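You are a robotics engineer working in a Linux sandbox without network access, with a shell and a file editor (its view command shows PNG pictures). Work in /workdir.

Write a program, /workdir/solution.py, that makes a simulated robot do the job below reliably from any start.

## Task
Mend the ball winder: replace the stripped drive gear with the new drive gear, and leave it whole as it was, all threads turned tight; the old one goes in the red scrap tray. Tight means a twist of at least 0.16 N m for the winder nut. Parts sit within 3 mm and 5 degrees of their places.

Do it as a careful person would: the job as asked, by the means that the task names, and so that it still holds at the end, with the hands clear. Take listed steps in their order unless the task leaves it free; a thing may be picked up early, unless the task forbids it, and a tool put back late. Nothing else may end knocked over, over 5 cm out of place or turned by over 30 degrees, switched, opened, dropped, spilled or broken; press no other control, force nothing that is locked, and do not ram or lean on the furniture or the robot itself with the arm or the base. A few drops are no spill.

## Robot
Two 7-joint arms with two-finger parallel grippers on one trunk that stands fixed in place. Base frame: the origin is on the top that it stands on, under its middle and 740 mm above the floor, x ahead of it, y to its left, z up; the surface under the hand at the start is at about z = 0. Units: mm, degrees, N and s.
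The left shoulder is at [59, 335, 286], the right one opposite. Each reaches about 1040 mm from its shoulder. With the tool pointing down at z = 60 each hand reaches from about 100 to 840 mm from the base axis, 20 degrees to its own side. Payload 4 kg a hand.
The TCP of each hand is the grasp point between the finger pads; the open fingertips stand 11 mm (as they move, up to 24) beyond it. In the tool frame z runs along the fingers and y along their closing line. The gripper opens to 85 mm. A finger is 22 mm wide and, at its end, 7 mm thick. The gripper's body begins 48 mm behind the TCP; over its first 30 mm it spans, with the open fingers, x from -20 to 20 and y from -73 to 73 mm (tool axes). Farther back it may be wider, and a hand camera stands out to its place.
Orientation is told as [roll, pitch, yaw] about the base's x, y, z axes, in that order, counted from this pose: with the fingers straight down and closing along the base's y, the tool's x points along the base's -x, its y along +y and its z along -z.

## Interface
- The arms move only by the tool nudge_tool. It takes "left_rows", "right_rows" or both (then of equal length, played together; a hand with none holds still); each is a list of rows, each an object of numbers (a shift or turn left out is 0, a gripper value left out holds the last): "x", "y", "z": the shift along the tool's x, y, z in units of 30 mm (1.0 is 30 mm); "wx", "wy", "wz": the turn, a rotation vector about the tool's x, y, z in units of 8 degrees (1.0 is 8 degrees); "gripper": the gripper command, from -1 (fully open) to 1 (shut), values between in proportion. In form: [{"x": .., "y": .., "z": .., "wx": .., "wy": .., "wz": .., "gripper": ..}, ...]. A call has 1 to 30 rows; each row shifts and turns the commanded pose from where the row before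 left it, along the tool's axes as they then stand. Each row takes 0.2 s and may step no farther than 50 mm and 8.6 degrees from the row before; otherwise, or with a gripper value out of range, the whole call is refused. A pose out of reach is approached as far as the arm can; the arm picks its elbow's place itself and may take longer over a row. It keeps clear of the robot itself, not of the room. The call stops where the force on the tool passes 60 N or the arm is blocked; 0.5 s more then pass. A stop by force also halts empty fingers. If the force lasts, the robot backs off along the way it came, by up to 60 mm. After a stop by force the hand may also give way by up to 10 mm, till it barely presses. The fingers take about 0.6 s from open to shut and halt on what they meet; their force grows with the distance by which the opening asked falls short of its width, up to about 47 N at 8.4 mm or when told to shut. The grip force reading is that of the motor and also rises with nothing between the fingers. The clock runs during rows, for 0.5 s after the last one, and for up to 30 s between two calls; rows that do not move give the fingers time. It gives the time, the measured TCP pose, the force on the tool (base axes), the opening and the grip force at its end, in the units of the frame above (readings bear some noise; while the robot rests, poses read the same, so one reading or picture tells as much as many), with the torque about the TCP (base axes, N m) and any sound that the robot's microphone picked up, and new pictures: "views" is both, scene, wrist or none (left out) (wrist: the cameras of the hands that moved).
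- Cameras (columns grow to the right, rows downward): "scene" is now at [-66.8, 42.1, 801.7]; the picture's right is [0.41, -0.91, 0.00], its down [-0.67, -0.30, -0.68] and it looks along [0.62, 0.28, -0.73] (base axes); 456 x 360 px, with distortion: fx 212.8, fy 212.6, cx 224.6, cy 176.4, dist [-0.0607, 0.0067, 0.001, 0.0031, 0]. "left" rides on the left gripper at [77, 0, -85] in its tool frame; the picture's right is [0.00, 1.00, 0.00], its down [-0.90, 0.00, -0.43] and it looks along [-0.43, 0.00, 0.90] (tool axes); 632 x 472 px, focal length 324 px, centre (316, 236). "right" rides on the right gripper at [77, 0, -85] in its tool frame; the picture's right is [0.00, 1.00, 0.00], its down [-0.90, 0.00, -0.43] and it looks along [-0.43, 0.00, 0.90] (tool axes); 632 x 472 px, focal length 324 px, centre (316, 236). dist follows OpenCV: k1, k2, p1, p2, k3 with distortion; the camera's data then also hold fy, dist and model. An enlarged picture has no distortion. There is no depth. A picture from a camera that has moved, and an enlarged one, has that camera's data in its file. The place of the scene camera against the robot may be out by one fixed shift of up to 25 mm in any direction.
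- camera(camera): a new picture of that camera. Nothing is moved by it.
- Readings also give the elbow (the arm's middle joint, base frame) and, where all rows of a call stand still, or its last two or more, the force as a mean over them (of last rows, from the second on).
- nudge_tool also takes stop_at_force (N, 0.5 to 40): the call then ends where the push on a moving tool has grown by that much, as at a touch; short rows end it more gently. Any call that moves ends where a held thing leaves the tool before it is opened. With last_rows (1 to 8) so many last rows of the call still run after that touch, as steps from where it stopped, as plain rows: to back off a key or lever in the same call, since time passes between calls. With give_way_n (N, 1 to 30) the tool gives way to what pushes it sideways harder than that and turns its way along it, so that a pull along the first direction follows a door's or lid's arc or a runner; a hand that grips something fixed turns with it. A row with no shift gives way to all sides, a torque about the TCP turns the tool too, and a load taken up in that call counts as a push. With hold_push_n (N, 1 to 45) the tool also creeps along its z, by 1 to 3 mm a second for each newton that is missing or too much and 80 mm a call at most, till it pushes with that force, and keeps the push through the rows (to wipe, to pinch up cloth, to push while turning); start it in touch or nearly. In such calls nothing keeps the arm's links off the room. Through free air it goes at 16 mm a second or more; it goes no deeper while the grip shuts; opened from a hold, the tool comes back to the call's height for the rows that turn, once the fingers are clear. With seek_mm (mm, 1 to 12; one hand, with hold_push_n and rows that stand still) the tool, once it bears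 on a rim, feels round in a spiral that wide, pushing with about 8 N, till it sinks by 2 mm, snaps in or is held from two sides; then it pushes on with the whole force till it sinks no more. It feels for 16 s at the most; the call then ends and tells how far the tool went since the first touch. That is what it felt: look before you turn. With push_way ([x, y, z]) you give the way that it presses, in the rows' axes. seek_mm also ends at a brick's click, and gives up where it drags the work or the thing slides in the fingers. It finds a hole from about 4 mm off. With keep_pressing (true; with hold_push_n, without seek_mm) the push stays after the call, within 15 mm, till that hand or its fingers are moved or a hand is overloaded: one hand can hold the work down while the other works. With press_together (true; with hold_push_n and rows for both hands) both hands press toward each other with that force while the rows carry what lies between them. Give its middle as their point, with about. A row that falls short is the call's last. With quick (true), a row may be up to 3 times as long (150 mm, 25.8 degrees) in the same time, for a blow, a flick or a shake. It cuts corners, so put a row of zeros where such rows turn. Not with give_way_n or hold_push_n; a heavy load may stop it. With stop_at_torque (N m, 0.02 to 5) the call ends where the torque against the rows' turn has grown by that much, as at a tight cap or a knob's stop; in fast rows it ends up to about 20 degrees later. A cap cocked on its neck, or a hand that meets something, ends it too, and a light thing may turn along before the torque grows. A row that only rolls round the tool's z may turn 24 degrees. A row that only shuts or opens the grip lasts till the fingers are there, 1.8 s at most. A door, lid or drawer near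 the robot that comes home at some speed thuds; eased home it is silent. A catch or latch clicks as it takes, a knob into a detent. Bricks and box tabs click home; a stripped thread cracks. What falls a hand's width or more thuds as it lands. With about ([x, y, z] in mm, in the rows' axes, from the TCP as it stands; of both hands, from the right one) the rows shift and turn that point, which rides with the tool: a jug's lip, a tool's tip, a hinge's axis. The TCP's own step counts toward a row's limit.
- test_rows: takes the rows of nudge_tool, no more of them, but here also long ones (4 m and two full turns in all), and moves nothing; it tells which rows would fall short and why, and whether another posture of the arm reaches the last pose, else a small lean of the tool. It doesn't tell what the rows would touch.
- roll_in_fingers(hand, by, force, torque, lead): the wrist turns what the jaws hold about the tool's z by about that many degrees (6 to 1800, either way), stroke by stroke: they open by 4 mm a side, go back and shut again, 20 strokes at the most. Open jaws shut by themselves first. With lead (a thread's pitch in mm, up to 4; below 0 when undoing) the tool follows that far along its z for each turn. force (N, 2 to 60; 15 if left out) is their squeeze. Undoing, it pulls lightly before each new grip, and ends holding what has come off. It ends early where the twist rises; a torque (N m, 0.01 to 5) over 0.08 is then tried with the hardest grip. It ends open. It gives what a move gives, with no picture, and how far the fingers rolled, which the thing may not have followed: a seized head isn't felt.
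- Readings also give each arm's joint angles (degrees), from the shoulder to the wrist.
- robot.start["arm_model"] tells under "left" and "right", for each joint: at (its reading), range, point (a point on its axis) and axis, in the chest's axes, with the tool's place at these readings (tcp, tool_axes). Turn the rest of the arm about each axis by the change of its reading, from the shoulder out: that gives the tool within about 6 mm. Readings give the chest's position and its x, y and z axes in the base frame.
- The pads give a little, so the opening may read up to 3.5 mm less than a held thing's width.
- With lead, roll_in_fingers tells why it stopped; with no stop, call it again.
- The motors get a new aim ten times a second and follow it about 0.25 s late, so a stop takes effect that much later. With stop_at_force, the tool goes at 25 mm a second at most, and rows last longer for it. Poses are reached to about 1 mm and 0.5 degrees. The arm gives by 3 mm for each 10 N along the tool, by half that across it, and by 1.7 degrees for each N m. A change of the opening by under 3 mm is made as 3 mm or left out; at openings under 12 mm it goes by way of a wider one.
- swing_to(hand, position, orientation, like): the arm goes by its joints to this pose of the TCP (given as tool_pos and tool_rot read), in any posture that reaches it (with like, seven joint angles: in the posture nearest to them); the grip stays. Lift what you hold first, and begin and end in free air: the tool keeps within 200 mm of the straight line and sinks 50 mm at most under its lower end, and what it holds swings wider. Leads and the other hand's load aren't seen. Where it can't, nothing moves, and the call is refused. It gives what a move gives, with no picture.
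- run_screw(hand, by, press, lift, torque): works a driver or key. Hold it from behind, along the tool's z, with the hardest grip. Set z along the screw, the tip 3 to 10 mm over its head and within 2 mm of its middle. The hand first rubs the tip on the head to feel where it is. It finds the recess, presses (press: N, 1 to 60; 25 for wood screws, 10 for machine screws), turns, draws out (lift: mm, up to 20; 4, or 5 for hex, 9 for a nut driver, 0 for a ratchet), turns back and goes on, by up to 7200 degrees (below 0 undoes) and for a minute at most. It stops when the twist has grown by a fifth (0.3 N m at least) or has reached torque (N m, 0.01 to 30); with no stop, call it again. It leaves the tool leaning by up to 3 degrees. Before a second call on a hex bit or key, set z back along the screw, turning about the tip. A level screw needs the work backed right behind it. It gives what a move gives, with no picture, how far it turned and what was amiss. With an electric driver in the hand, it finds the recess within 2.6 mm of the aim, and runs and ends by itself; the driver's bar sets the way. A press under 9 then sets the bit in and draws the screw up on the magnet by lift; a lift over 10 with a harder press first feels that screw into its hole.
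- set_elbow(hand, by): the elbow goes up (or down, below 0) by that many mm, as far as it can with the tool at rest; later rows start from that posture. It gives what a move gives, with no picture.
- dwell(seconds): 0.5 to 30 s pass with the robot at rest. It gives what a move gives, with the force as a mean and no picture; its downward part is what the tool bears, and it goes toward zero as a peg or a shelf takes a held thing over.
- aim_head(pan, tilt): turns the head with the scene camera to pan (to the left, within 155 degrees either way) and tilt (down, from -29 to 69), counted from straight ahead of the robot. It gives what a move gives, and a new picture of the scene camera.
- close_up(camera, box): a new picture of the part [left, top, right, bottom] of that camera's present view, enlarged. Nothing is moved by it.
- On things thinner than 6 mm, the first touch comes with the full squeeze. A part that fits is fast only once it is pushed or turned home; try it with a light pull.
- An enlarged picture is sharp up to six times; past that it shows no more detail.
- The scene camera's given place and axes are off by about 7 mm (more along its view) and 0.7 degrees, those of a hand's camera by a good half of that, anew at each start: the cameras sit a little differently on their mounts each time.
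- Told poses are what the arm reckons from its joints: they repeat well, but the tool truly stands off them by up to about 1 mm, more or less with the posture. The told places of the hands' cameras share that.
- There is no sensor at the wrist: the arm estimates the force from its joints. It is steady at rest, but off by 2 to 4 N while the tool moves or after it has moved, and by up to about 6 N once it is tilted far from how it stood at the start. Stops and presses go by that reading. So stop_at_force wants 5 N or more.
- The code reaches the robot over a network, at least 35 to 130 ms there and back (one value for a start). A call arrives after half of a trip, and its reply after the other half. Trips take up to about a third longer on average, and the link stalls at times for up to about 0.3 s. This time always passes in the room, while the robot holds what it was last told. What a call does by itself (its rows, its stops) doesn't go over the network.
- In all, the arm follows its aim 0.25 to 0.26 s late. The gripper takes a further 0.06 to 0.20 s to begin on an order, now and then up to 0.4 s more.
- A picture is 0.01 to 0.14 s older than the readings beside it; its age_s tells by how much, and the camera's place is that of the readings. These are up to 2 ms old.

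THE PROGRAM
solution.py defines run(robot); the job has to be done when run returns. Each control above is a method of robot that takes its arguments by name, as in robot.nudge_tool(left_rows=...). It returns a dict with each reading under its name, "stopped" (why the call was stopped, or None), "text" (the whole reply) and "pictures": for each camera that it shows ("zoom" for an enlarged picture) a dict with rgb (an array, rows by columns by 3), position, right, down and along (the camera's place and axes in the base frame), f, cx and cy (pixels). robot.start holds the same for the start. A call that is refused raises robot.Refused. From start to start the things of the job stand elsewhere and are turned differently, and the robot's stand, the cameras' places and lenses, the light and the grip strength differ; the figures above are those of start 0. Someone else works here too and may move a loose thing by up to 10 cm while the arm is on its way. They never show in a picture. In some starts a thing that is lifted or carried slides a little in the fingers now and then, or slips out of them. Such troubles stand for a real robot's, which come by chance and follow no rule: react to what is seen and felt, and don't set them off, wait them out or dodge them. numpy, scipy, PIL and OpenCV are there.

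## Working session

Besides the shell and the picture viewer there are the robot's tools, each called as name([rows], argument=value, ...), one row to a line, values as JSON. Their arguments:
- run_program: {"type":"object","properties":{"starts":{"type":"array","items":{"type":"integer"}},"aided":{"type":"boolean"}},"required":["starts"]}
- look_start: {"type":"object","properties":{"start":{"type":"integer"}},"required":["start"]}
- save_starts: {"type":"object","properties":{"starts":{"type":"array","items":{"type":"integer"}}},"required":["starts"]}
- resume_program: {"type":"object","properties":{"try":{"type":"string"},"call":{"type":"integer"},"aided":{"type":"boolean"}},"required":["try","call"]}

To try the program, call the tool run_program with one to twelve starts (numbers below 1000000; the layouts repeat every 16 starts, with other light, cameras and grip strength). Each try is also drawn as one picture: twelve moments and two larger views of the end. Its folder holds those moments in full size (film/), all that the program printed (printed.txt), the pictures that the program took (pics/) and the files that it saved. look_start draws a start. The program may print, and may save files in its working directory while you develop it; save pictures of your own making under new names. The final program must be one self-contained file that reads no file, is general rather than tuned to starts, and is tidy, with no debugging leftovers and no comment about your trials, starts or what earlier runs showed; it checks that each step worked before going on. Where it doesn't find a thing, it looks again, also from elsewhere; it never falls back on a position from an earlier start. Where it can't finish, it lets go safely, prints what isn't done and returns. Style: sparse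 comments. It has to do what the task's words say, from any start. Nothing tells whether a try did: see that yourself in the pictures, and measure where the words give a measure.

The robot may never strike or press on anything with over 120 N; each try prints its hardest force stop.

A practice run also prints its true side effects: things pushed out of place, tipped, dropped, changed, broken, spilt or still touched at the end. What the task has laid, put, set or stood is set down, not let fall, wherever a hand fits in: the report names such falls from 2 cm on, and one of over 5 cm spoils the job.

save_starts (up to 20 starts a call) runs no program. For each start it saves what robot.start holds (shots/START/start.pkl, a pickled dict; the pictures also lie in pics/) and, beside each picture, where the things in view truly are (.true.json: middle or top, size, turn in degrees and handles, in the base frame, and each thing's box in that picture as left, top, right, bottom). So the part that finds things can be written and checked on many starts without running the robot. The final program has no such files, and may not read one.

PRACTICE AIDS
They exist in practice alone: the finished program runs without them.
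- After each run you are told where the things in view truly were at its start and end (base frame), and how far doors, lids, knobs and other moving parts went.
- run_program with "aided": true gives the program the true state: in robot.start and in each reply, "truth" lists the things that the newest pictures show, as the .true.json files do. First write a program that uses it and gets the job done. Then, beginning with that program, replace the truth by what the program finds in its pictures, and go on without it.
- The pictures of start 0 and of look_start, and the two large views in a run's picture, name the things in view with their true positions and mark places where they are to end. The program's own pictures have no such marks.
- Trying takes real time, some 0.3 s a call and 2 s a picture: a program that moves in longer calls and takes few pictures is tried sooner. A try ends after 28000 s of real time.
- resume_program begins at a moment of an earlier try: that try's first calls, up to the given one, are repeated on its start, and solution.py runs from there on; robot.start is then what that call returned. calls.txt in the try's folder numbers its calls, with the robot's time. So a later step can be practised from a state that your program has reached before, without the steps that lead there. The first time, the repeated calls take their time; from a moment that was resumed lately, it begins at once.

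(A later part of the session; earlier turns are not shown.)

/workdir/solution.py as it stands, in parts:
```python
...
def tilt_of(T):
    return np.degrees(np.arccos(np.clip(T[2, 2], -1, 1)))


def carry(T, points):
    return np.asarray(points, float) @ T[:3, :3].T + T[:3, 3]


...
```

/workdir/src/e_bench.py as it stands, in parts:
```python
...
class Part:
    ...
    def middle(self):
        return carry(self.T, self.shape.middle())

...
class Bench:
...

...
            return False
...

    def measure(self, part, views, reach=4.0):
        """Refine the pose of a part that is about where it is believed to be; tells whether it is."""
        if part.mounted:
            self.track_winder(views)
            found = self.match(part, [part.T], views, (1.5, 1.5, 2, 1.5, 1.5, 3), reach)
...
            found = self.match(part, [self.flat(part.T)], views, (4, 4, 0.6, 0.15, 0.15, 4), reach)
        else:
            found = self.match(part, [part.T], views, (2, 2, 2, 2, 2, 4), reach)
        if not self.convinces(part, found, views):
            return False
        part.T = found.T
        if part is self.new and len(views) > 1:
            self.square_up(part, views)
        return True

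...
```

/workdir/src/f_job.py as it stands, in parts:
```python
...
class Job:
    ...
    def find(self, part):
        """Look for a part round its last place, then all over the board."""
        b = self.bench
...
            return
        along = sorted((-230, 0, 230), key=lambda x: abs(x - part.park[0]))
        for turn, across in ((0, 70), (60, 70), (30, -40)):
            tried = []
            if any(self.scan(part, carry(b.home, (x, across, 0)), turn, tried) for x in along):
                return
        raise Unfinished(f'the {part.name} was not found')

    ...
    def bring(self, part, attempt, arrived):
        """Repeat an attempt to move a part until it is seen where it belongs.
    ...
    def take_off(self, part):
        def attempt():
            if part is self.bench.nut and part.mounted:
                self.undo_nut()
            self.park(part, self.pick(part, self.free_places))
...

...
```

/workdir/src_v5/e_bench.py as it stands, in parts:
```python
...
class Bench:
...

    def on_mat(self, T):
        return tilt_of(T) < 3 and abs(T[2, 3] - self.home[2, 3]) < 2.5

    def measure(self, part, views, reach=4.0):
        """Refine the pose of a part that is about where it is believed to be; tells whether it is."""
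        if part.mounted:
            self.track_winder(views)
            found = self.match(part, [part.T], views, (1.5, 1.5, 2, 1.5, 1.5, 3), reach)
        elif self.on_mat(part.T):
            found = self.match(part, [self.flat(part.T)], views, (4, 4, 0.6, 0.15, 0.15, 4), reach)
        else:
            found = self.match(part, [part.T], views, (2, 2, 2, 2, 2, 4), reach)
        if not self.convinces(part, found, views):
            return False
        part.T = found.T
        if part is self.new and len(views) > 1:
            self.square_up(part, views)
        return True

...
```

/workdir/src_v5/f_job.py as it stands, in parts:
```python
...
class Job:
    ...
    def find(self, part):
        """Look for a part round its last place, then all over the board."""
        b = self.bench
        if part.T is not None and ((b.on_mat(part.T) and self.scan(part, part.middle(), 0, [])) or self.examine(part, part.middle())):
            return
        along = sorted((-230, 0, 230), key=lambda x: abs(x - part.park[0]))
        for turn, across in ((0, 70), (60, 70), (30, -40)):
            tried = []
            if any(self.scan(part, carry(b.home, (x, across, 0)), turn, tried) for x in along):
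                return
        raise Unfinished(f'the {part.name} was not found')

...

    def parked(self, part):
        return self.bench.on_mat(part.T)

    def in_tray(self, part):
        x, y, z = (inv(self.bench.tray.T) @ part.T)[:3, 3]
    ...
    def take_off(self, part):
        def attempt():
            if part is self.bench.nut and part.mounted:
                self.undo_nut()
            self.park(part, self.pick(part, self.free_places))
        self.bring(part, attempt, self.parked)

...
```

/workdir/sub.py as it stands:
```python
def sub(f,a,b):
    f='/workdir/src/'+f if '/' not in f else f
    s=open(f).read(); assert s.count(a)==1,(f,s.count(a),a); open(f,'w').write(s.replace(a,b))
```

```bash
cd /workdir && grep -v '^ *\.$' runs/042_start114/printed.txt | cut -c1-200
```

```text
 304.6 RECOVER stripped drive gear 
 306.2       moved True to z 76.5 err [-0.2 -0.4  0.5] 0.22 F [0.7, 0.7, -1.6]
 309.4    STOP stopped in row 9 (left hand): the force on the tool changed by as much as was asked; the c  F [0.5, 1.0, -0.7] g 22.3  []
 309.4       moved False to z 33.0 err [ 0.9  -0.2  31.62] 0.00 F [0.5, 1.0, -0.7]
 309.4    release width 22.3
 311.9 FIND stripped drive gear 
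 311.9 EXAMINE stripped drive gear 
 315.6 LOOK L1 [-311.51   35.11  233.61] roll -0 slack 331 cpu 1.4
 321.3 LOOK L2 [-289.75   94.9   214.81] roll 138 slack 384 cpu 1.6
 326.7 LOOK L3 [-426.1     1.08  185.61] roll 74 slack 337 cpu 1.8
 326.7    winder 0.27 647 [ 0.26 -0.24  0.18 -0.07  0.07  0.06]
 326.7    locate stripped drive gear True [-287.01   -3.16    1.43    0.13    0.11  -64.23] mounted False spot [-289.   -0.] 
RECOVERED True
 326.7 PICK stripped drive gear 
 326.7    plan stripped drive gear lean 0 w 24 slants 0 0 rolls -8 11 end [-290.08   -0.62    4.      0.      0.    -45.06]
 362.2 LOOK L4 [-285.57   -2.8    79.11] roll -8 slack 284 cpu 56.0
 362.2    conv stripped drive gear False score 0.21 seen 599 paint 0.78 share 0.89 [-289.52   -1.53   -0.24   -0.12    0.04  -65.16]
 362.2    measure stripped drive gear False [-287.01   -3.16    1.43    0.13    0.11  -64.23] 
 362.2 FIND stripped drive gear 
 366.4 LOOK L5 [-309.5    29.18  303.41] roll -0 slack 279 cpu 56.3
 366.4    search stripped drive gear False 
 366.4 EXAMINE stripped drive gear 
 370.0 LOOK L6 [-310.56   29.96  234.21] roll 0 slack 329 cpu 57.7
 375.7 LOOK L7 [-287.75   89.96  214.41] roll 138 slack 379 cpu 57.9
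 380.8 LOOK L8 [-423.87   -6.19  186.61] roll 74 slack 332 cpu 58.1
 380.8    winder 0.25 649 [ 0.26 -0.24  0.18 -0.07  0.07  0.06]
 380.8    locate stripped drive gear True [-286.9    -3.98    0.98    0.05   -0.24  -45.96] mounted False spot [-288.   -6.] 
 380.8    plan stripped drive gear lean 0 w 24 slants 0 0 rolls -5 -4 end [-290.08   -0.62    4.      0.      0.    -45.06]
 416.1 LOOK L9 [-287.69   -3.09   77.01] roll -4 slack 286 cpu 113.7
 416.1    conv stripped drive gear False score 0.20 seen 619 paint 0.68 share 0.89 [-288.33   -2.14   -0.36   -0.05    0.04  -46.57]
 416.1    measure stripped drive gear False [-286.9    -3.98    0.98    0.05   -0.24  -45.96] 
 416.1 FIND stripped drive gear 
 420.3 LOOK L10 [-309.57   28.69  302.81] roll -0 slack 281 cpu 113.9
 420.3    conv stripped drive gear True score 0.56 seen 337 paint 0.93 share 1.00 [-288.4    -2.79    2.9    -0.01   -0.04  -51.87]
 420.3    search stripped drive gear True 
 420.3    plan stripped drive gear lean 0 w 24 slants 0 0 rolls -11 -4 end [-290.08   -0.62    4.      0.      0.    -45.06]
 425.6 LOOK L11 [-288.69   -1.54   78.81] roll -11 slack 287 cpu 114.8
 425.6    conv stripped drive gear True score 0.70 seen 630 paint 0.66 share 0.89 [-288.37   -1.61    3.81   -0.38   -0.12  -51.73]
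 425.6    measure stripped drive gear True [-288.37   -1.61    3.81   -0.38   -0.12  -51.73] 
 427.8       moved True to z 46.5 err [0.47 0.13 0.75] 0.47 F [1.8, 1.7, 1.7]
 428.8       moved True to z 40.5 err [-0.63  0.23 -0.15] 0.35 F [1.2, 0.9, 1.9]
 431.1       moved True to z 52.6 err [-0.2  0.4  0.8] 0.00 F [0.8, 1.3, -1.2]
 431.1 DISCARD stripped drive gear 
 433.0 LOOK L12 [-290.18   -1.19   65.61] roll -3 slack 292 cpu 115.0
 433.0    held stripped drive gear True 0.67 change [ 0.06 -0.01  0.32] [-0.19  1.97 -0.04] 
 433.0    conv scrap tray True score 0.67 seen 513 paint 0.66 share 0.32 [-289.12   -2.77    0.18   -0.24    0.04    0.16]
 433.0    measure scrap tray True [-289.12   -2.77    0.18   -0.24    0.04    0.16] 
 434.6       moved True to z 65.6 err [-0.81  0.43  0.3 ] 0.39 F [0.3, 0.0, -1.2]
 437.4    lower gap -0.0 F [0.2, 0.7, 2.2] lateral [ 1.05 -0.61]
 437.4    release width 22.3
 441.0 LOOK L13 [-286.78   -2.45   81.81] roll -3 slack 286 cpu 115.9
 441.0    conv stripped drive gear True score 0.69 seen 619 paint 0.67 share 0.89 [-288.71   -3.82    4.03   -0.39   -0.2   -45.3 ]
 441.0    measure stripped drive gear True [-288.71   -3.82    4.03   -0.39   -0.2   -45.3 ] 
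DONE
 441.0    release width 37.4
 444.0 REST from [-27.5, 45.6, -63.4, 101.8, 45.8, 62.7, -37.2]
 451.1    rested [-14.0, 18.4, 0.2, 70.5, 0.1, 91.2, 0.8] time: 451.1 | left_tool_pos: [493.6, 438.7, 381.5] | left_tool_rot: [-0.2, -0.1, -166.6] | left_ft_force: [1.6, 0.2, -0.4] | left_ft_torque: [
```

```bash
cd /workdir && cat > /tmp/p.py <<'E'
exec(open('/workdir/sub.py').read())
sub('e_bench.py','''    def on_mat(self, T):
        return tilt_of(T) < 3 and abs(T[2, 3] - self.home[2, 3]) < 2.5
''','''    def on_mat(self, part):
        if part is not self.tray and np.abs(carry(inv(self.tray.T), part.middle())[:2]).max() < 92:
            return False
        return tilt_of(part.T) < 3 and abs(part.T[2, 3] - self.home[2, 3]) < 2.5
''')
sub('e_bench.py',"elif self.on_mat(part.T):","elif self.on_mat(part):")
sub('f_job.py',"((b.on_mat(part.T) and self.scan","((b.on_mat(part) and self.scan")
sub('f_job.py','''    def parked(self, part):
        return self.bench.on_mat(part.T)

''','')
sub('f_job.py',"self.bring(part, attempt, self.parked)","self.bring(part, attempt, self.bench.on_mat)")
E
grep -c "def on_mat(self, part)" src/e_bench.py || python3 /tmp/p.py; grep -n "on_mat\|parked" src/*.py; ./build.sh && python3 -m pyflakes solution.py 2>&1 | head; rm -rf src_v6; cp -r src src_v6; cp solution.py solution_v6.py
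```

```text
0
src/e_bench.py:267:    def on_mat(self, part):
src/e_bench.py:277:        elif self.on_mat(part):
src/f_job.py:170:        if part.T is not None and ((b.on_mat(part) and self.scan(part, part.middle(), 0, [])) or self.examine(part, part.middle())):
src/f_job.py:545:        self.bring(part, attempt, self.bench.on_mat)
1781 solution.py
python3.13: No module named pyflakes
```

run_program(starts=[200,201,202,203,204,205,206,207,208,209,210,211])

```text
start 200: the program ran to its end; ended at 605 s after 343 calls; force stops 0; side effects: none; picture: runs/043_start200/film.png
truly, at the start (base frame, mm): new drive gear middle [824.0, 706.0, 34.0], turned -66.0 degrees; winder bridge middle [693.0, 453.0, 57.0], turned -135.0 degrees; winder crank middle [656.0, 415.0, 88.0], turned -135.0 degrees; winder bobbin middle [742.0, 502.0, 103.0], turned -135.0 degrees; winder nut middle [672.0, 431.0, 86.0], turned -135.0 degrees; stripped drive gear middle [672.0, 431.0, 54.0], turned -135.0 degrees; red scrap tray top [488.0, 247.0, 15.0], turned 45.0 degrees; scrap tray middle [488.0, 247.0, 22.0], turned -135.0 degrees; winder board middle [651.0, 495.0, 11.0], turned -135.0 degrees; ball winder base middle [693.0, 453.0, 70.0], turned -135.0 degrees
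truly, at the end (base frame, mm): new drive gear middle [672.0, 432.0, 54.0], turned -45.0 degrees; winder bridge middle [693.0, 453.0, 57.0], turned -135.0 degrees; winder crank middle [656.0, 415.0, 88.0], turned -135.0 degrees; winder bobbin middle [743.0, 502.0, 103.0], turned -135.0 degrees; winder nut middle [672.0, 431.0, 86.0], turned -46.0 degrees; stripped drive gear middle [488.0, 247.0, 38.0], turned -135.0 degrees; red scrap tray top [488.0, 248.0, 15.0], turned 45.0 degrees; winder board middle [651.0, 495.0, 11.0], turned -135.0 degrees; ball winder base middle [693.0, 453.0, 70.0], turned -135.0 degrees; scrap tray middle [488.0, 248.0, 22.0], turned -135.0 degrees
The winder is mended.

start 201: the program ran to its end; ended at 607 s after 328 calls; force stops 0; side effects: none; picture: runs/043_start201/film.png
truly, at the start (base frame, mm): new drive gear middle [911.0, 661.0, 34.0], turned 80.0 degrees; winder bridge middle [693.0, 453.0, 57.0], turned -135.0 degrees; winder crank middle [656.0, 415.0, 88.0], turned -135.0 degrees; winder bobbin middle [742.0, 502.0, 103.0], turned -135.0 degrees; winder nut middle [672.0, 431.0, 86.0], turned -135.0 degrees; stripped drive gear middle [672.0, 431.0, 54.0], turned -135.0 degrees; red scrap tray top [488.0, 247.0, 15.0], turned 45.0 degrees; scrap tray middle [488.0, 247.0, 22.0], turned -135.0 degrees; winder board middle [651.0, 495.0, 11.0], turned -135.0 degrees; ball winder base middle [693.0, 453.0, 70.0], turned -135.0 degrees
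truly, at the end (base frame, mm): new drive gear middle [672.0, 431.0, 54.0], turned 45.0 degrees; winder bridge middle [694.0, 452.0, 57.0], turned -135.0 degrees; winder crank middle [656.0, 414.0, 88.0], turned -135.0 degrees; winder bobbin middle [743.0, 502.0, 103.0], turned -135.0 degrees; winder nut middle [672.0, 431.0, 86.0], turned -32.0 degrees; stripped drive gear middle [488.0, 248.0, 38.0], turned -135.0 degrees; red scrap tray top [488.0, 248.0, 15.0], turned 45.0 degrees; winder board middle [651.0, 495.0, 11.0], turned -135.0 degrees; ball winder base middle [693.0, 452.0, 70.0], turned -135.0 degrees; scrap tray middle [488.0, 248.0, 22.0], turned -135.0 degrees
The winder is mended.

start 202: the program ran to its end; ended at 733 s after 433 calls; force stops 0; side effects: none; picture: runs/043_start202/film.png
truly, at the start (base frame, mm): new drive gear middle [871.0, 645.0, 34.0], turned -64.0 degrees; winder bridge middle [658.0, 488.0, 57.0], turned -135.0 degrees; winder crank middle [620.0, 450.0, 88.0], turned -135.0 degrees; winder bobbin middle [707.0, 537.0, 103.0], turned -135.0 degrees; winder nut middle [636.0, 467.0, 86.0], turned -135.0 degrees; stripped drive gear middle [636.0, 467.0, 54.0], turned -135.0 degrees; red scrap tray top [453.0, 283.0, 15.0], turned 45.0 degrees; scrap tray middle [453.0, 283.0, 22.0], turned -135.0 degrees; winder board middle [615.0, 530.0, 11.0], turned -135.0 degrees; ball winder base middle [658.0, 488.0, 70.0], turned -135.0 degrees
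truly, at the end (base frame, mm): new drive gear middle [637.0, 466.0, 54.0], turned -44.0 degrees; winder bridge middle [658.0, 487.0, 57.0], turned -135.0 degrees; winder crank middle [621.0, 450.0, 88.0], turned -134.0 degrees; winder bobbin middle [707.0, 537.0, 103.0], turned -135.0 degrees; winder nut middle [636.0, 466.0, 86.0], turned -71.0 degrees; stripped drive gear middle [454.0, 283.0, 38.0], turned -135.0 degrees; red scrap tray top [453.0, 283.0, 15.0], turned 45.0 degrees; winder board middle [615.0, 530.0, 11.0], turned -135.0 degrees; ball winder base middle [658.0, 487.0, 70.0], turned -135.0 degrees; scrap tray middle [453.0, 283.0, 22.0], turned -135.0 degrees
bridge: the bridge does not go onto the winder; trying again
bridge: it slipped out of the fingers; trying again
The winder is mended.

start 203: the program ran to its end; ended at 621 s after 346 calls; force stops 0; side effects: none; picture: runs/043_start203/film.png
truly, at the start (base frame, mm): new drive gear middle [840.0, 711.0, 34.0], turned 95.0 degrees; winder bridge middle [693.0, 453.0, 57.0], turned -135.0 degrees; winder crank middle [656.0, 415.0, 88.0], turned -135.0 degrees; winder bobbin middle [742.0, 502.0, 103.0], turned -135.0 degrees; winder nut middle [672.0, 431.0, 86.0], turned -135.0 degrees; stripped drive gear middle [672.0, 431.0, 54.0], turned -135.0 degrees; red scrap tray top [488.0, 247.0, 15.0], turned 45.0 degrees; scrap tray middle [488.0, 247.0, 22.0], turned -135.0 degrees; winder board middle [651.0, 495.0, 11.0], turned -135.0 degrees; ball winder base middle [693.0, 453.0, 70.0], turned -135.0 degrees
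truly, at the end (base frame, mm): new drive gear middle [672.0, 431.0, 54.0], turned 45.0 degrees; winder bridge middle [694.0, 452.0, 57.0], turned -135.0 degrees; winder crank middle [657.0, 415.0, 88.0], turned -135.0 degrees; winder bobbin middle [743.0, 502.0, 103.0], turned -135.0 degrees; winder nut middle [672.0, 431.0, 86.0], turned -72.0 degrees; stripped drive gear middle [488.0, 247.0, 38.0], turned -135.0 degrees; red scrap tray top [488.0, 248.0, 15.0], turned 45.0 degrees; winder board middle [651.0, 495.0, 11.0], turned -135.0 degrees; ball winder base middle [694.0, 453.0, 70.0], turned -135.0 degrees; scrap tray middle [488.0, 248.0, 22.0], turned -135.0 degrees
bobbin: it slipped out of the fingers; trying again
The winder is mended.

start 204: the program ran to its end; ended at 562 s after 306 calls; force stops 0; side effects: none; picture: runs/043_start204/film.png
truly, at the start (base frame, mm): new drive gear middle [909.0, 626.0, 34.0], turned 72.0 degrees; winder bridge middle [693.0, 453.0, 57.0], turned -135.0 degrees; winder crank middle [656.0, 415.0, 88.0], turned -135.0 degrees; winder bobbin middle [742.0, 502.0, 103.0], turned -135.0 degrees; winder nut middle [672.0, 431.0, 86.0], turned -135.0 degrees; stripped drive gear middle [672.0, 431.0, 54.0], turned -135.0 degrees; red scrap tray top [488.0, 247.0, 15.0], turned 45.0 degrees; winder board middle [651.0, 495.0, 11.0], turned -135.0 degrees; ball winder base middle [693.0, 453.0, 70.0], turned -135.0 degrees; scrap tray middle [488.0, 247.0, 22.0], turned -135.0 degrees
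truly, at the end (base frame, mm): new drive gear middle [672.0, 431.0, 54.0], turned 45.0 degrees; winder bridge middle [693.0, 453.0, 57.0], turned -135.0 degrees; winder crank middle [656.0, 414.0, 88.0], turned -135.0 degrees; winder bobbin middle [743.0, 502.0, 103.0], turned -135.0 degrees; winder nut middle [672.0, 431.0, 86.0], turned -45.0 degrees; stripped drive gear middle [489.0, 248.0, 38.0], turned -135.0 degrees; red scrap tray top [488.0, 248.0, 15.0], turned 45.0 degrees; winder board middle [651.0, 495.0, 11.0], turned -135.0 degrees; ball winder base middle [693.0, 452.0, 70.0], turned -135.0 degrees; scrap tray middle [488.0, 248.0, 22.0], turned -135.0 degrees
The winder is mended.

start 205: the program ran to its end; ended at 596 s after 312 calls; force stops 0; side effects: none; picture: runs/043_start205/film.png
truly, at the start (base frame, mm): new drive gear middle [914.0, 628.0, 34.0], turned 105.0 degrees; winder bridge middle [693.0, 453.0, 57.0], turned -135.0 degrees; winder crank middle [656.0, 415.0, 88.0], turned -135.0 degrees; winder bobbin middle [742.0, 502.0, 103.0], turned -135.0 degrees; winder nut middle [672.0, 431.0, 86.0], turned -135.0 degrees; stripped drive gear middle [672.0, 431.0, 54.0], turned -135.0 degrees; red scrap tray top [488.0, 247.0, 15.0], turned 45.0 degrees; winder board middle [651.0, 495.0, 11.0], turned -135.0 degrees; ball winder base middle [693.0, 453.0, 70.0], turned -135.0 degrees; scrap tray middle [488.0, 247.0, 22.0], turned -135.0 degrees
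truly, at the end (base frame, mm): new drive gear middle [672.0, 431.0, 54.0], turned 135.0 degrees; winder bridge middle [693.0, 452.0, 57.0], turned -135.0 degrees; winder crank middle [656.0, 415.0, 88.0], turned -135.0 degrees; winder bobbin middle [743.0, 502.0, 103.0], turned -135.0 degrees; winder nut middle [671.0, 431.0, 86.0], turned -61.0 degrees; stripped drive gear middle [488.0, 247.0, 38.0], turned -135.0 degrees; red scrap tray top [488.0, 247.0, 15.0], turned 45.0 degrees; winder board middle [651.0, 495.0, 11.0], turned -135.0 degrees; ball winder base middle [693.0, 452.0, 70.0], turned -135.0 degrees; scrap tray middle [488.0, 247.0, 22.0], turned -135.0 degrees
The winder is mended.

start 206: the program ran to its end; ended at 563 s after 311 calls; force stops 0; side effects: none; picture: runs/043_start206/film.png
truly, at the start (base frame, mm): new drive gear middle [824.0, 698.0, 34.0], turned 78.0 degrees; winder bridge middle [693.0, 453.0, 57.0], turned -135.0 degrees; winder crank middle [656.0, 415.0, 88.0], turned -135.0 degrees; winder bobbin middle [742.0, 502.0, 103.0], turned -135.0 degrees; winder nut middle [672.0, 431.0, 86.0], turned -135.0 degrees; stripped drive gear middle [672.0, 431.0, 54.0], turned -135.0 degrees; red scrap tray top [488.0, 247.0, 15.0], turned 45.0 degrees; scrap tray middle [488.0, 247.0, 22.0], turned -135.0 degrees; winder board middle [651.0, 495.0, 11.0], turned -135.0 degrees; ball winder base middle [693.0, 453.0, 70.0], turned -135.0 degrees
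truly, at the end (base frame, mm): new drive gear middle [672.0, 432.0, 54.0], turned 45.0 degrees; winder bridge middle [694.0, 453.0, 57.0], turned -135.0 degrees; winder crank middle [656.0, 415.0, 88.0], turned -136.0 degrees; winder bobbin middle [743.0, 502.0, 103.0], turned -135.0 degrees; winder nut middle [672.0, 431.0, 86.0], turned -62.0 degrees; stripped drive gear middle [488.0, 247.0, 38.0], turned -135.0 degrees; red scrap tray top [488.0, 248.0, 15.0], turned 45.0 degrees; winder board middle [651.0, 495.0, 11.0], turned -135.0 degrees; ball winder base middle [693.0, 453.0, 70.0], turned -135.0 degrees; scrap tray middle [488.0, 248.0, 22.0], turned -135.0 degrees
The winder is mended.

start 207: the program ran to its end; ended at 642 s after 369 calls; force stops 0; side effects: none; picture: runs/043_start207/film.png
truly, at the start (base frame, mm): new drive gear middle [914.0, 639.0, 34.0], turned -141.0 degrees; winder bridge middle [693.0, 453.0, 57.0], turned -135.0 degrees; winder crank middle [656.0, 415.0, 88.0], turned -135.0 degrees; winder bobbin middle [742.0, 502.0, 103.0], turned -135.0 degrees; winder nut middle [672.0, 431.0, 86.0], turned -135.0 degrees; stripped drive gear middle [672.0, 431.0, 54.0], turned -135.0 degrees; red scrap tray top [488.0, 247.0, 15.0], turned 45.0 degrees
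truly, at the end (base frame, mm): new drive gear middle [673.0, 431.0, 54.0], turned -135.0 degrees; winder bridge middle [694.0, 452.0, 57.0], turned -135.0 degrees; winder crank middle [657.0, 415.0, 88.0], turned -135.0 degrees; winder bobbin middle [743.0, 502.0, 103.0], turned -135.0 degrees; winder nut middle [672.0, 431.0, 86.0], turned -59.0 degrees; stripped drive gear middle [489.0, 247.0, 38.0], turned -135.0 degrees; red scrap tray top [488.0, 248.0, 15.0], turned 45.0 degrees; winder board middle [651.0, 495.0, 11.0], turned -135.0 degrees; ball winder base middle [694.0, 452.0, 70.0], turned -135.0 degrees; scrap tray middle [488.0, 248.0, 22.0], turned -135.0 degrees
The winder is mended.

start 208: the program ran to its end; ended at 672 s after 383 calls; force stops 0; side effects: none; picture: runs/043_start208/film.png
truly, at the start (base frame, mm): new drive gear middle [892.0, 602.0, 34.0], turned 140.0 degrees; winder bridge middle [693.0, 453.0, 57.0], turned -135.0 degrees; winder crank middle [656.0, 415.0, 88.0], turned -135.0 degrees; winder bobbin middle [742.0, 502.0, 103.0], turned -135.0 degrees; winder nut middle [672.0, 431.0, 86.0], turned -135.0 degrees; stripped drive gear middle [672.0, 431.0, 54.0], turned -135.0 degrees; red scrap tray top [488.0, 247.0, 15.0], turned 45.0 degrees; winder board middle [651.0, 495.0, 11.0], turned -135.0 degrees; ball winder base middle [693.0, 453.0, 70.0], turned -135.0 degrees
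truly, at the end (base frame, mm): new drive gear middle [672.0, 432.0, 54.0], turned 135.0 degrees; winder bridge middle [693.0, 453.0, 57.0], turned -135.0 degrees; winder crank middle [656.0, 415.0, 88.0], turned -135.0 degrees; winder bobbin middle [743.0, 502.0, 103.0], turned -135.0 degrees; winder nut middle [672.0, 431.0, 86.0], turned -62.0 degrees; stripped drive gear middle [489.0, 247.0, 38.0], turned -135.0 degrees; red scrap tray top [488.0, 248.0, 15.0], turned 45.0 degrees; winder board middle [651.0, 495.0, 11.0], turned -135.0 degrees; ball winder base middle [693.0, 453.0, 70.0], turned -135.0 degrees; scrap tray middle [488.0, 248.0, 22.0], turned -135.0 degrees
crank: it slipped out of the fingers; trying again
The winder is mended.

start 209: the program ran to its end; ended at 602 s after 341 calls; force stops 0; side effects: none; picture: runs/043_start209/film.png
truly, at the start (base frame, mm): new drive gear middle [844.0, 699.0, 34.0], turned 71.0 degrees; winder bridge middle [693.0, 453.0, 57.0], turned -135.0 degrees; winder crank middle [656.0, 415.0, 88.0], turned -135.0 degrees; winder bobbin middle [742.0, 502.0, 103.0], turned -135.0 degrees; winder nut middle [672.0, 431.0, 86.0], turned -135.0 degrees; stripped drive gear middle [672.0, 431.0, 54.0], turned -135.0 degrees; red scrap tray top [488.0, 247.0, 15.0], turned 45.0 degrees; scrap tray middle [488.0, 247.0, 22.0], turned -135.0 degrees; winder board middle [651.0, 495.0, 11.0], turned -135.0 degrees
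truly, at the end (base frame, mm): new drive gear middle [671.0, 432.0, 54.0], turned 45.0 degrees; winder bridge middle [693.0, 453.0, 57.0], turned -135.0 degrees; winder crank middle [655.0, 415.0, 88.0], turned -135.0 degrees; winder bobbin middle [742.0, 502.0, 103.0], turned -135.0 degrees; winder nut middle [671.0, 432.0, 86.0], turned -62.0 degrees; stripped drive gear middle [489.0, 247.0, 38.0], turned -135.0 degrees; red scrap tray top [488.0, 248.0, 15.0], turned 45.0 degrees; winder board middle [650.0, 495.0, 11.0], turned -135.0 degrees; ball winder base middle [692.0, 453.0, 70.0], turned -135.0 degrees; scrap tray middle [488.0, 248.0, 22.0], turned -135.0 degrees
The winder is mended.

start 210: the program ran to its end; ended at 558 s after 309 calls; force stops 0; side effects: none; picture: runs/043_start210/film.png
truly, at the start (base frame, mm): new drive gear middle [810.0, 699.0, 34.0], turned -29.0 degrees; winder bridge middle [693.0, 453.0, 57.0], turned -135.0 degrees; winder crank middle [656.0, 415.0, 88.0], turned -135.0 degrees; winder bobbin middle [742.0, 502.0, 103.0], turned -135.0 degrees; winder nut middle [672.0, 431.0, 86.0], turned -135.0 degrees; stripped drive gear middle [672.0, 431.0, 54.0], turned -135.0 degrees; red scrap tray top [488.0, 247.0, 15.0], turned 45.0 degrees; winder board middle [651.0, 495.0, 11.0], turned -135.0 degrees; scrap tray middle [488.0, 247.0, 22.0], turned -135.0 degrees
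truly, at the end (base frame, mm): new drive gear middle [672.0, 432.0, 54.0], turned -46.0 degrees; winder bridge middle [692.0, 453.0, 57.0], turned -135.0 degrees; winder crank middle [655.0, 416.0, 88.0], turned -136.0 degrees; winder bobbin middle [743.0, 503.0, 103.0], turned -135.0 degrees; winder nut middle [671.0, 432.0, 86.0], turned -71.0 degrees; stripped drive gear middle [489.0, 248.0, 38.0], turned -135.0 degrees; red scrap tray top [488.0, 248.0, 15.0], turned 45.0 degrees; winder board middle [651.0, 495.0, 11.0], turned -135.0 degrees; ball winder base middle [693.0, 453.0, 70.0], turned -135.0 degrees; scrap tray middle [488.0, 248.0, 22.0], turned -135.0 degrees
The winder is mended.

start 211: the program ran to its end; ended at 696 s after 402 calls; force stops 0; side effects: none; picture: runs/043_start211/film.png
truly, at the start (base frame, mm): new drive gear middle [918.0, 651.0, 34.0], turned 142.0 degrees; winder bridge middle [693.0, 453.0, 57.0], turned -135.0 degrees; winder crank middle [656.0, 415.0, 88.0], turned -135.0 degrees; winder bobbin middle [742.0, 502.0, 103.0], turned -135.0 degrees; winder nut middle [672.0, 431.0, 86.0], turned -135.0 degrees; stripped drive gear middle [672.0, 431.0, 54.0], turned -135.0 degrees; red scrap tray top [488.0, 247.0, 15.0], turned 45.0 degrees; winder board middle [651.0, 495.0, 11.0], turned -135.0 degrees; ball winder base middle [693.0, 453.0, 70.0], turned -135.0 degrees; scrap tray middle [488.0, 247.0, 22.0], turned -135.0 degrees
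truly, at the end (base frame, mm): new drive gear middle [672.0, 431.0, 54.0], turned 135.0 degrees; winder bridge middle [693.0, 452.0, 57.0], turned -135.0 degrees; winder crank middle [656.0, 415.0, 88.0], turned -135.0 degrees; winder bobbin middle [743.0, 501.0, 103.0], turned -135.0 degrees; winder nut middle [672.0, 431.0, 86.0], turned -61.0 degrees; stripped drive gear middle [488.0, 248.0, 38.0], turned -135.0 degrees; red scrap tray top [488.0, 248.0, 15.0], turned 45.0 degrees; winder board middle [651.0, 495.0, 11.0], turned -135.0 degrees; ball winder base middle [693.0, 452.0, 70.0], turned -135.0 degrees; scrap tray middle [488.0, 248.0, 22.0], turned -135.0 degrees
The winder is mended.
```

View /workdir/runs/043_start202/film.png

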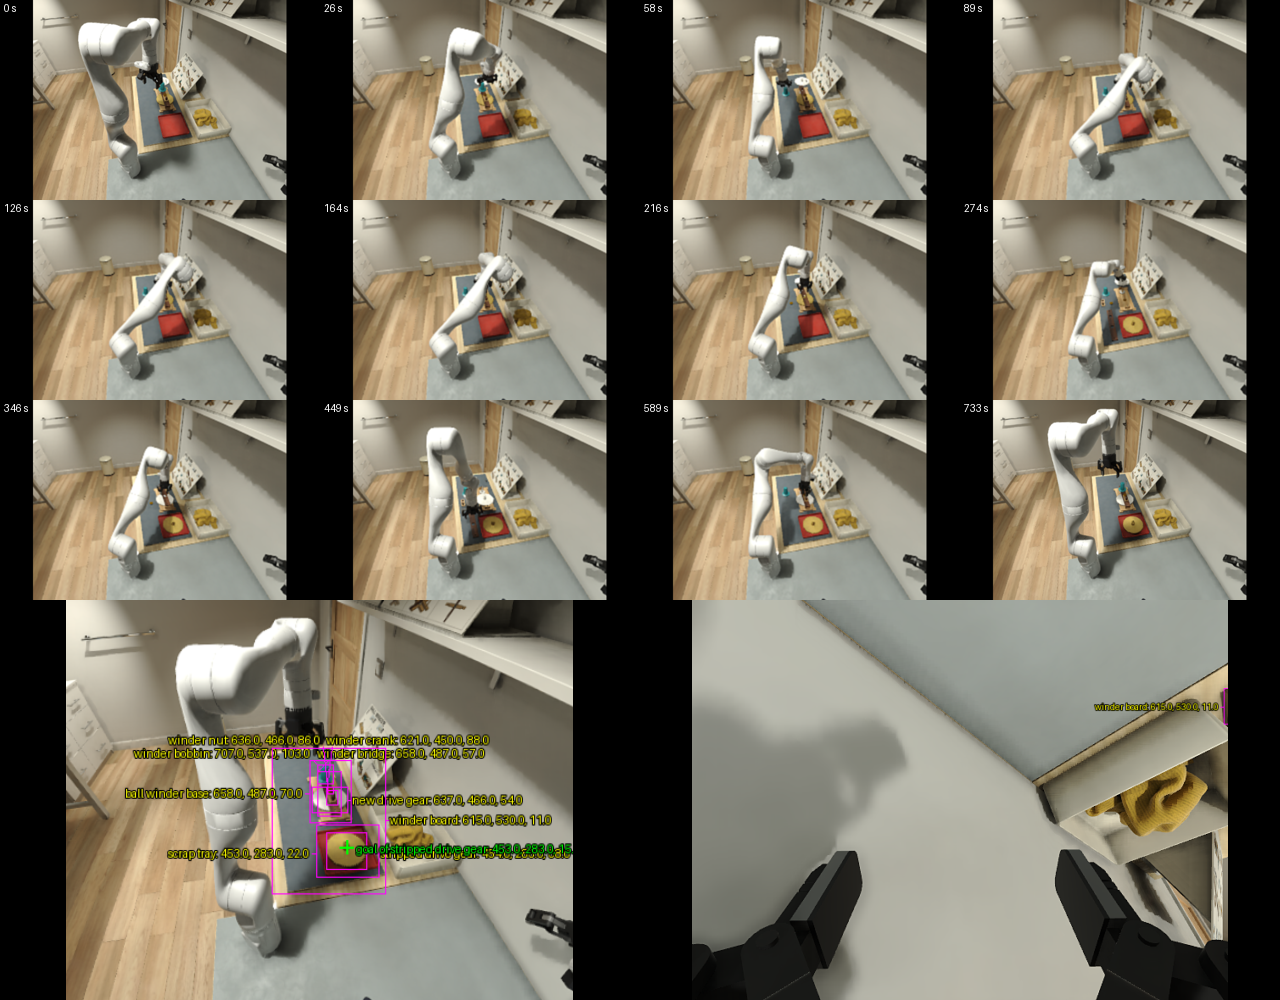

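```bash
cd /workdir; cmp solution.py runs/043_start211/solution.py && echo "same file as tried"; grep -nE "open\(|pickle|truth|imwrite|imread|import os|sleep" solution.py; grep -n "#" solution.py | cut -c1-130; grep -n "print(" solution.py; python3 - <<'E'
import ast,re
s=open('/workdir/solution.py').read(); t=ast.parse(s)
names=[n.name for n in ast.walk(t) if isinstance(n,(ast.FunctionDef,ast.ClassDef))]+[x.id for n in t.body if isinstance(n,ast.Assign) for x in ast.walk(n.targets[0]) if isinstance(x,ast.Name)]+[a.asname or a.name for n in t.body if isinstance(n,(ast.Import,ast.ImportFrom)) for a in n.names]
print('unused:',[n for n in names if len(re.findall(r'\b'+re.escape(n)+r'\b',s))<2])
E
for d in runs/043_*; do echo "$d: $(tr '\n' '|' < $d/printed.txt)"; done
```

```text
same file as tried
19:# ---------------------------------------------------------------- poses
94:# ---------------------------------------------------------------- shapes
309:# ---------------------------------------------------------------- pictures
312:# Log red/green and blue/green against the mat, from pale to deep, and the spread about that line.
600:# ---------------------------------------------------------------- the arm
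758:# ---------------------------------------------------------------- what lies where
767:# Where pads can take a part: at x, between two heights, across this width, from these sides.
938:    # ---- the winder
995:    # ---- single parts
1150:        # One camera judges depth poorly: a small change along its line of sight is not believed.
1172:# ---------------------------------------------------------------- the job
1192:    # ---- getting about
1265:    # ---- finding things
1357:    # ---- planning a grasp
1439:    # ---- taking and putting
1641:    # ---- the nut
1707:    # ---- all of it
1635:                print(f'{part.name}: {trouble}; trying again')
1741:                print(f'{nut.name}: {trouble}; trying again')
1775:        print('The winder is mended.')
1777:        print(f'Stopped: {trouble}. Not done: {"; ".join(name for name, _ in steps)}.')
unused: ['run']
runs/043_start200: The winder is mended.|
runs/043_start201: The winder is mended.|
runs/043_start202: bridge: the bridge does not go onto the winder; trying again|bridge: it slipped out of the fingers; trying again|The winder is mended.|
runs/043_start203: bobbin: it slipped out of the fingers; trying again|The winder is mended.|
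runs/043_start204: The winder is mended.|
runs/043_start205: The winder is mended.|
runs/043_start206: The winder is mended.|
runs/043_start207: The winder is mended.|
runs/043_start208: crank: it slipped out of the fingers; trying again|The winder is mended.|
runs/043_start209: The winder is mended.|
runs/043_start210: The winder is mended.|
runs/043_start211: The winder is mended.|
```

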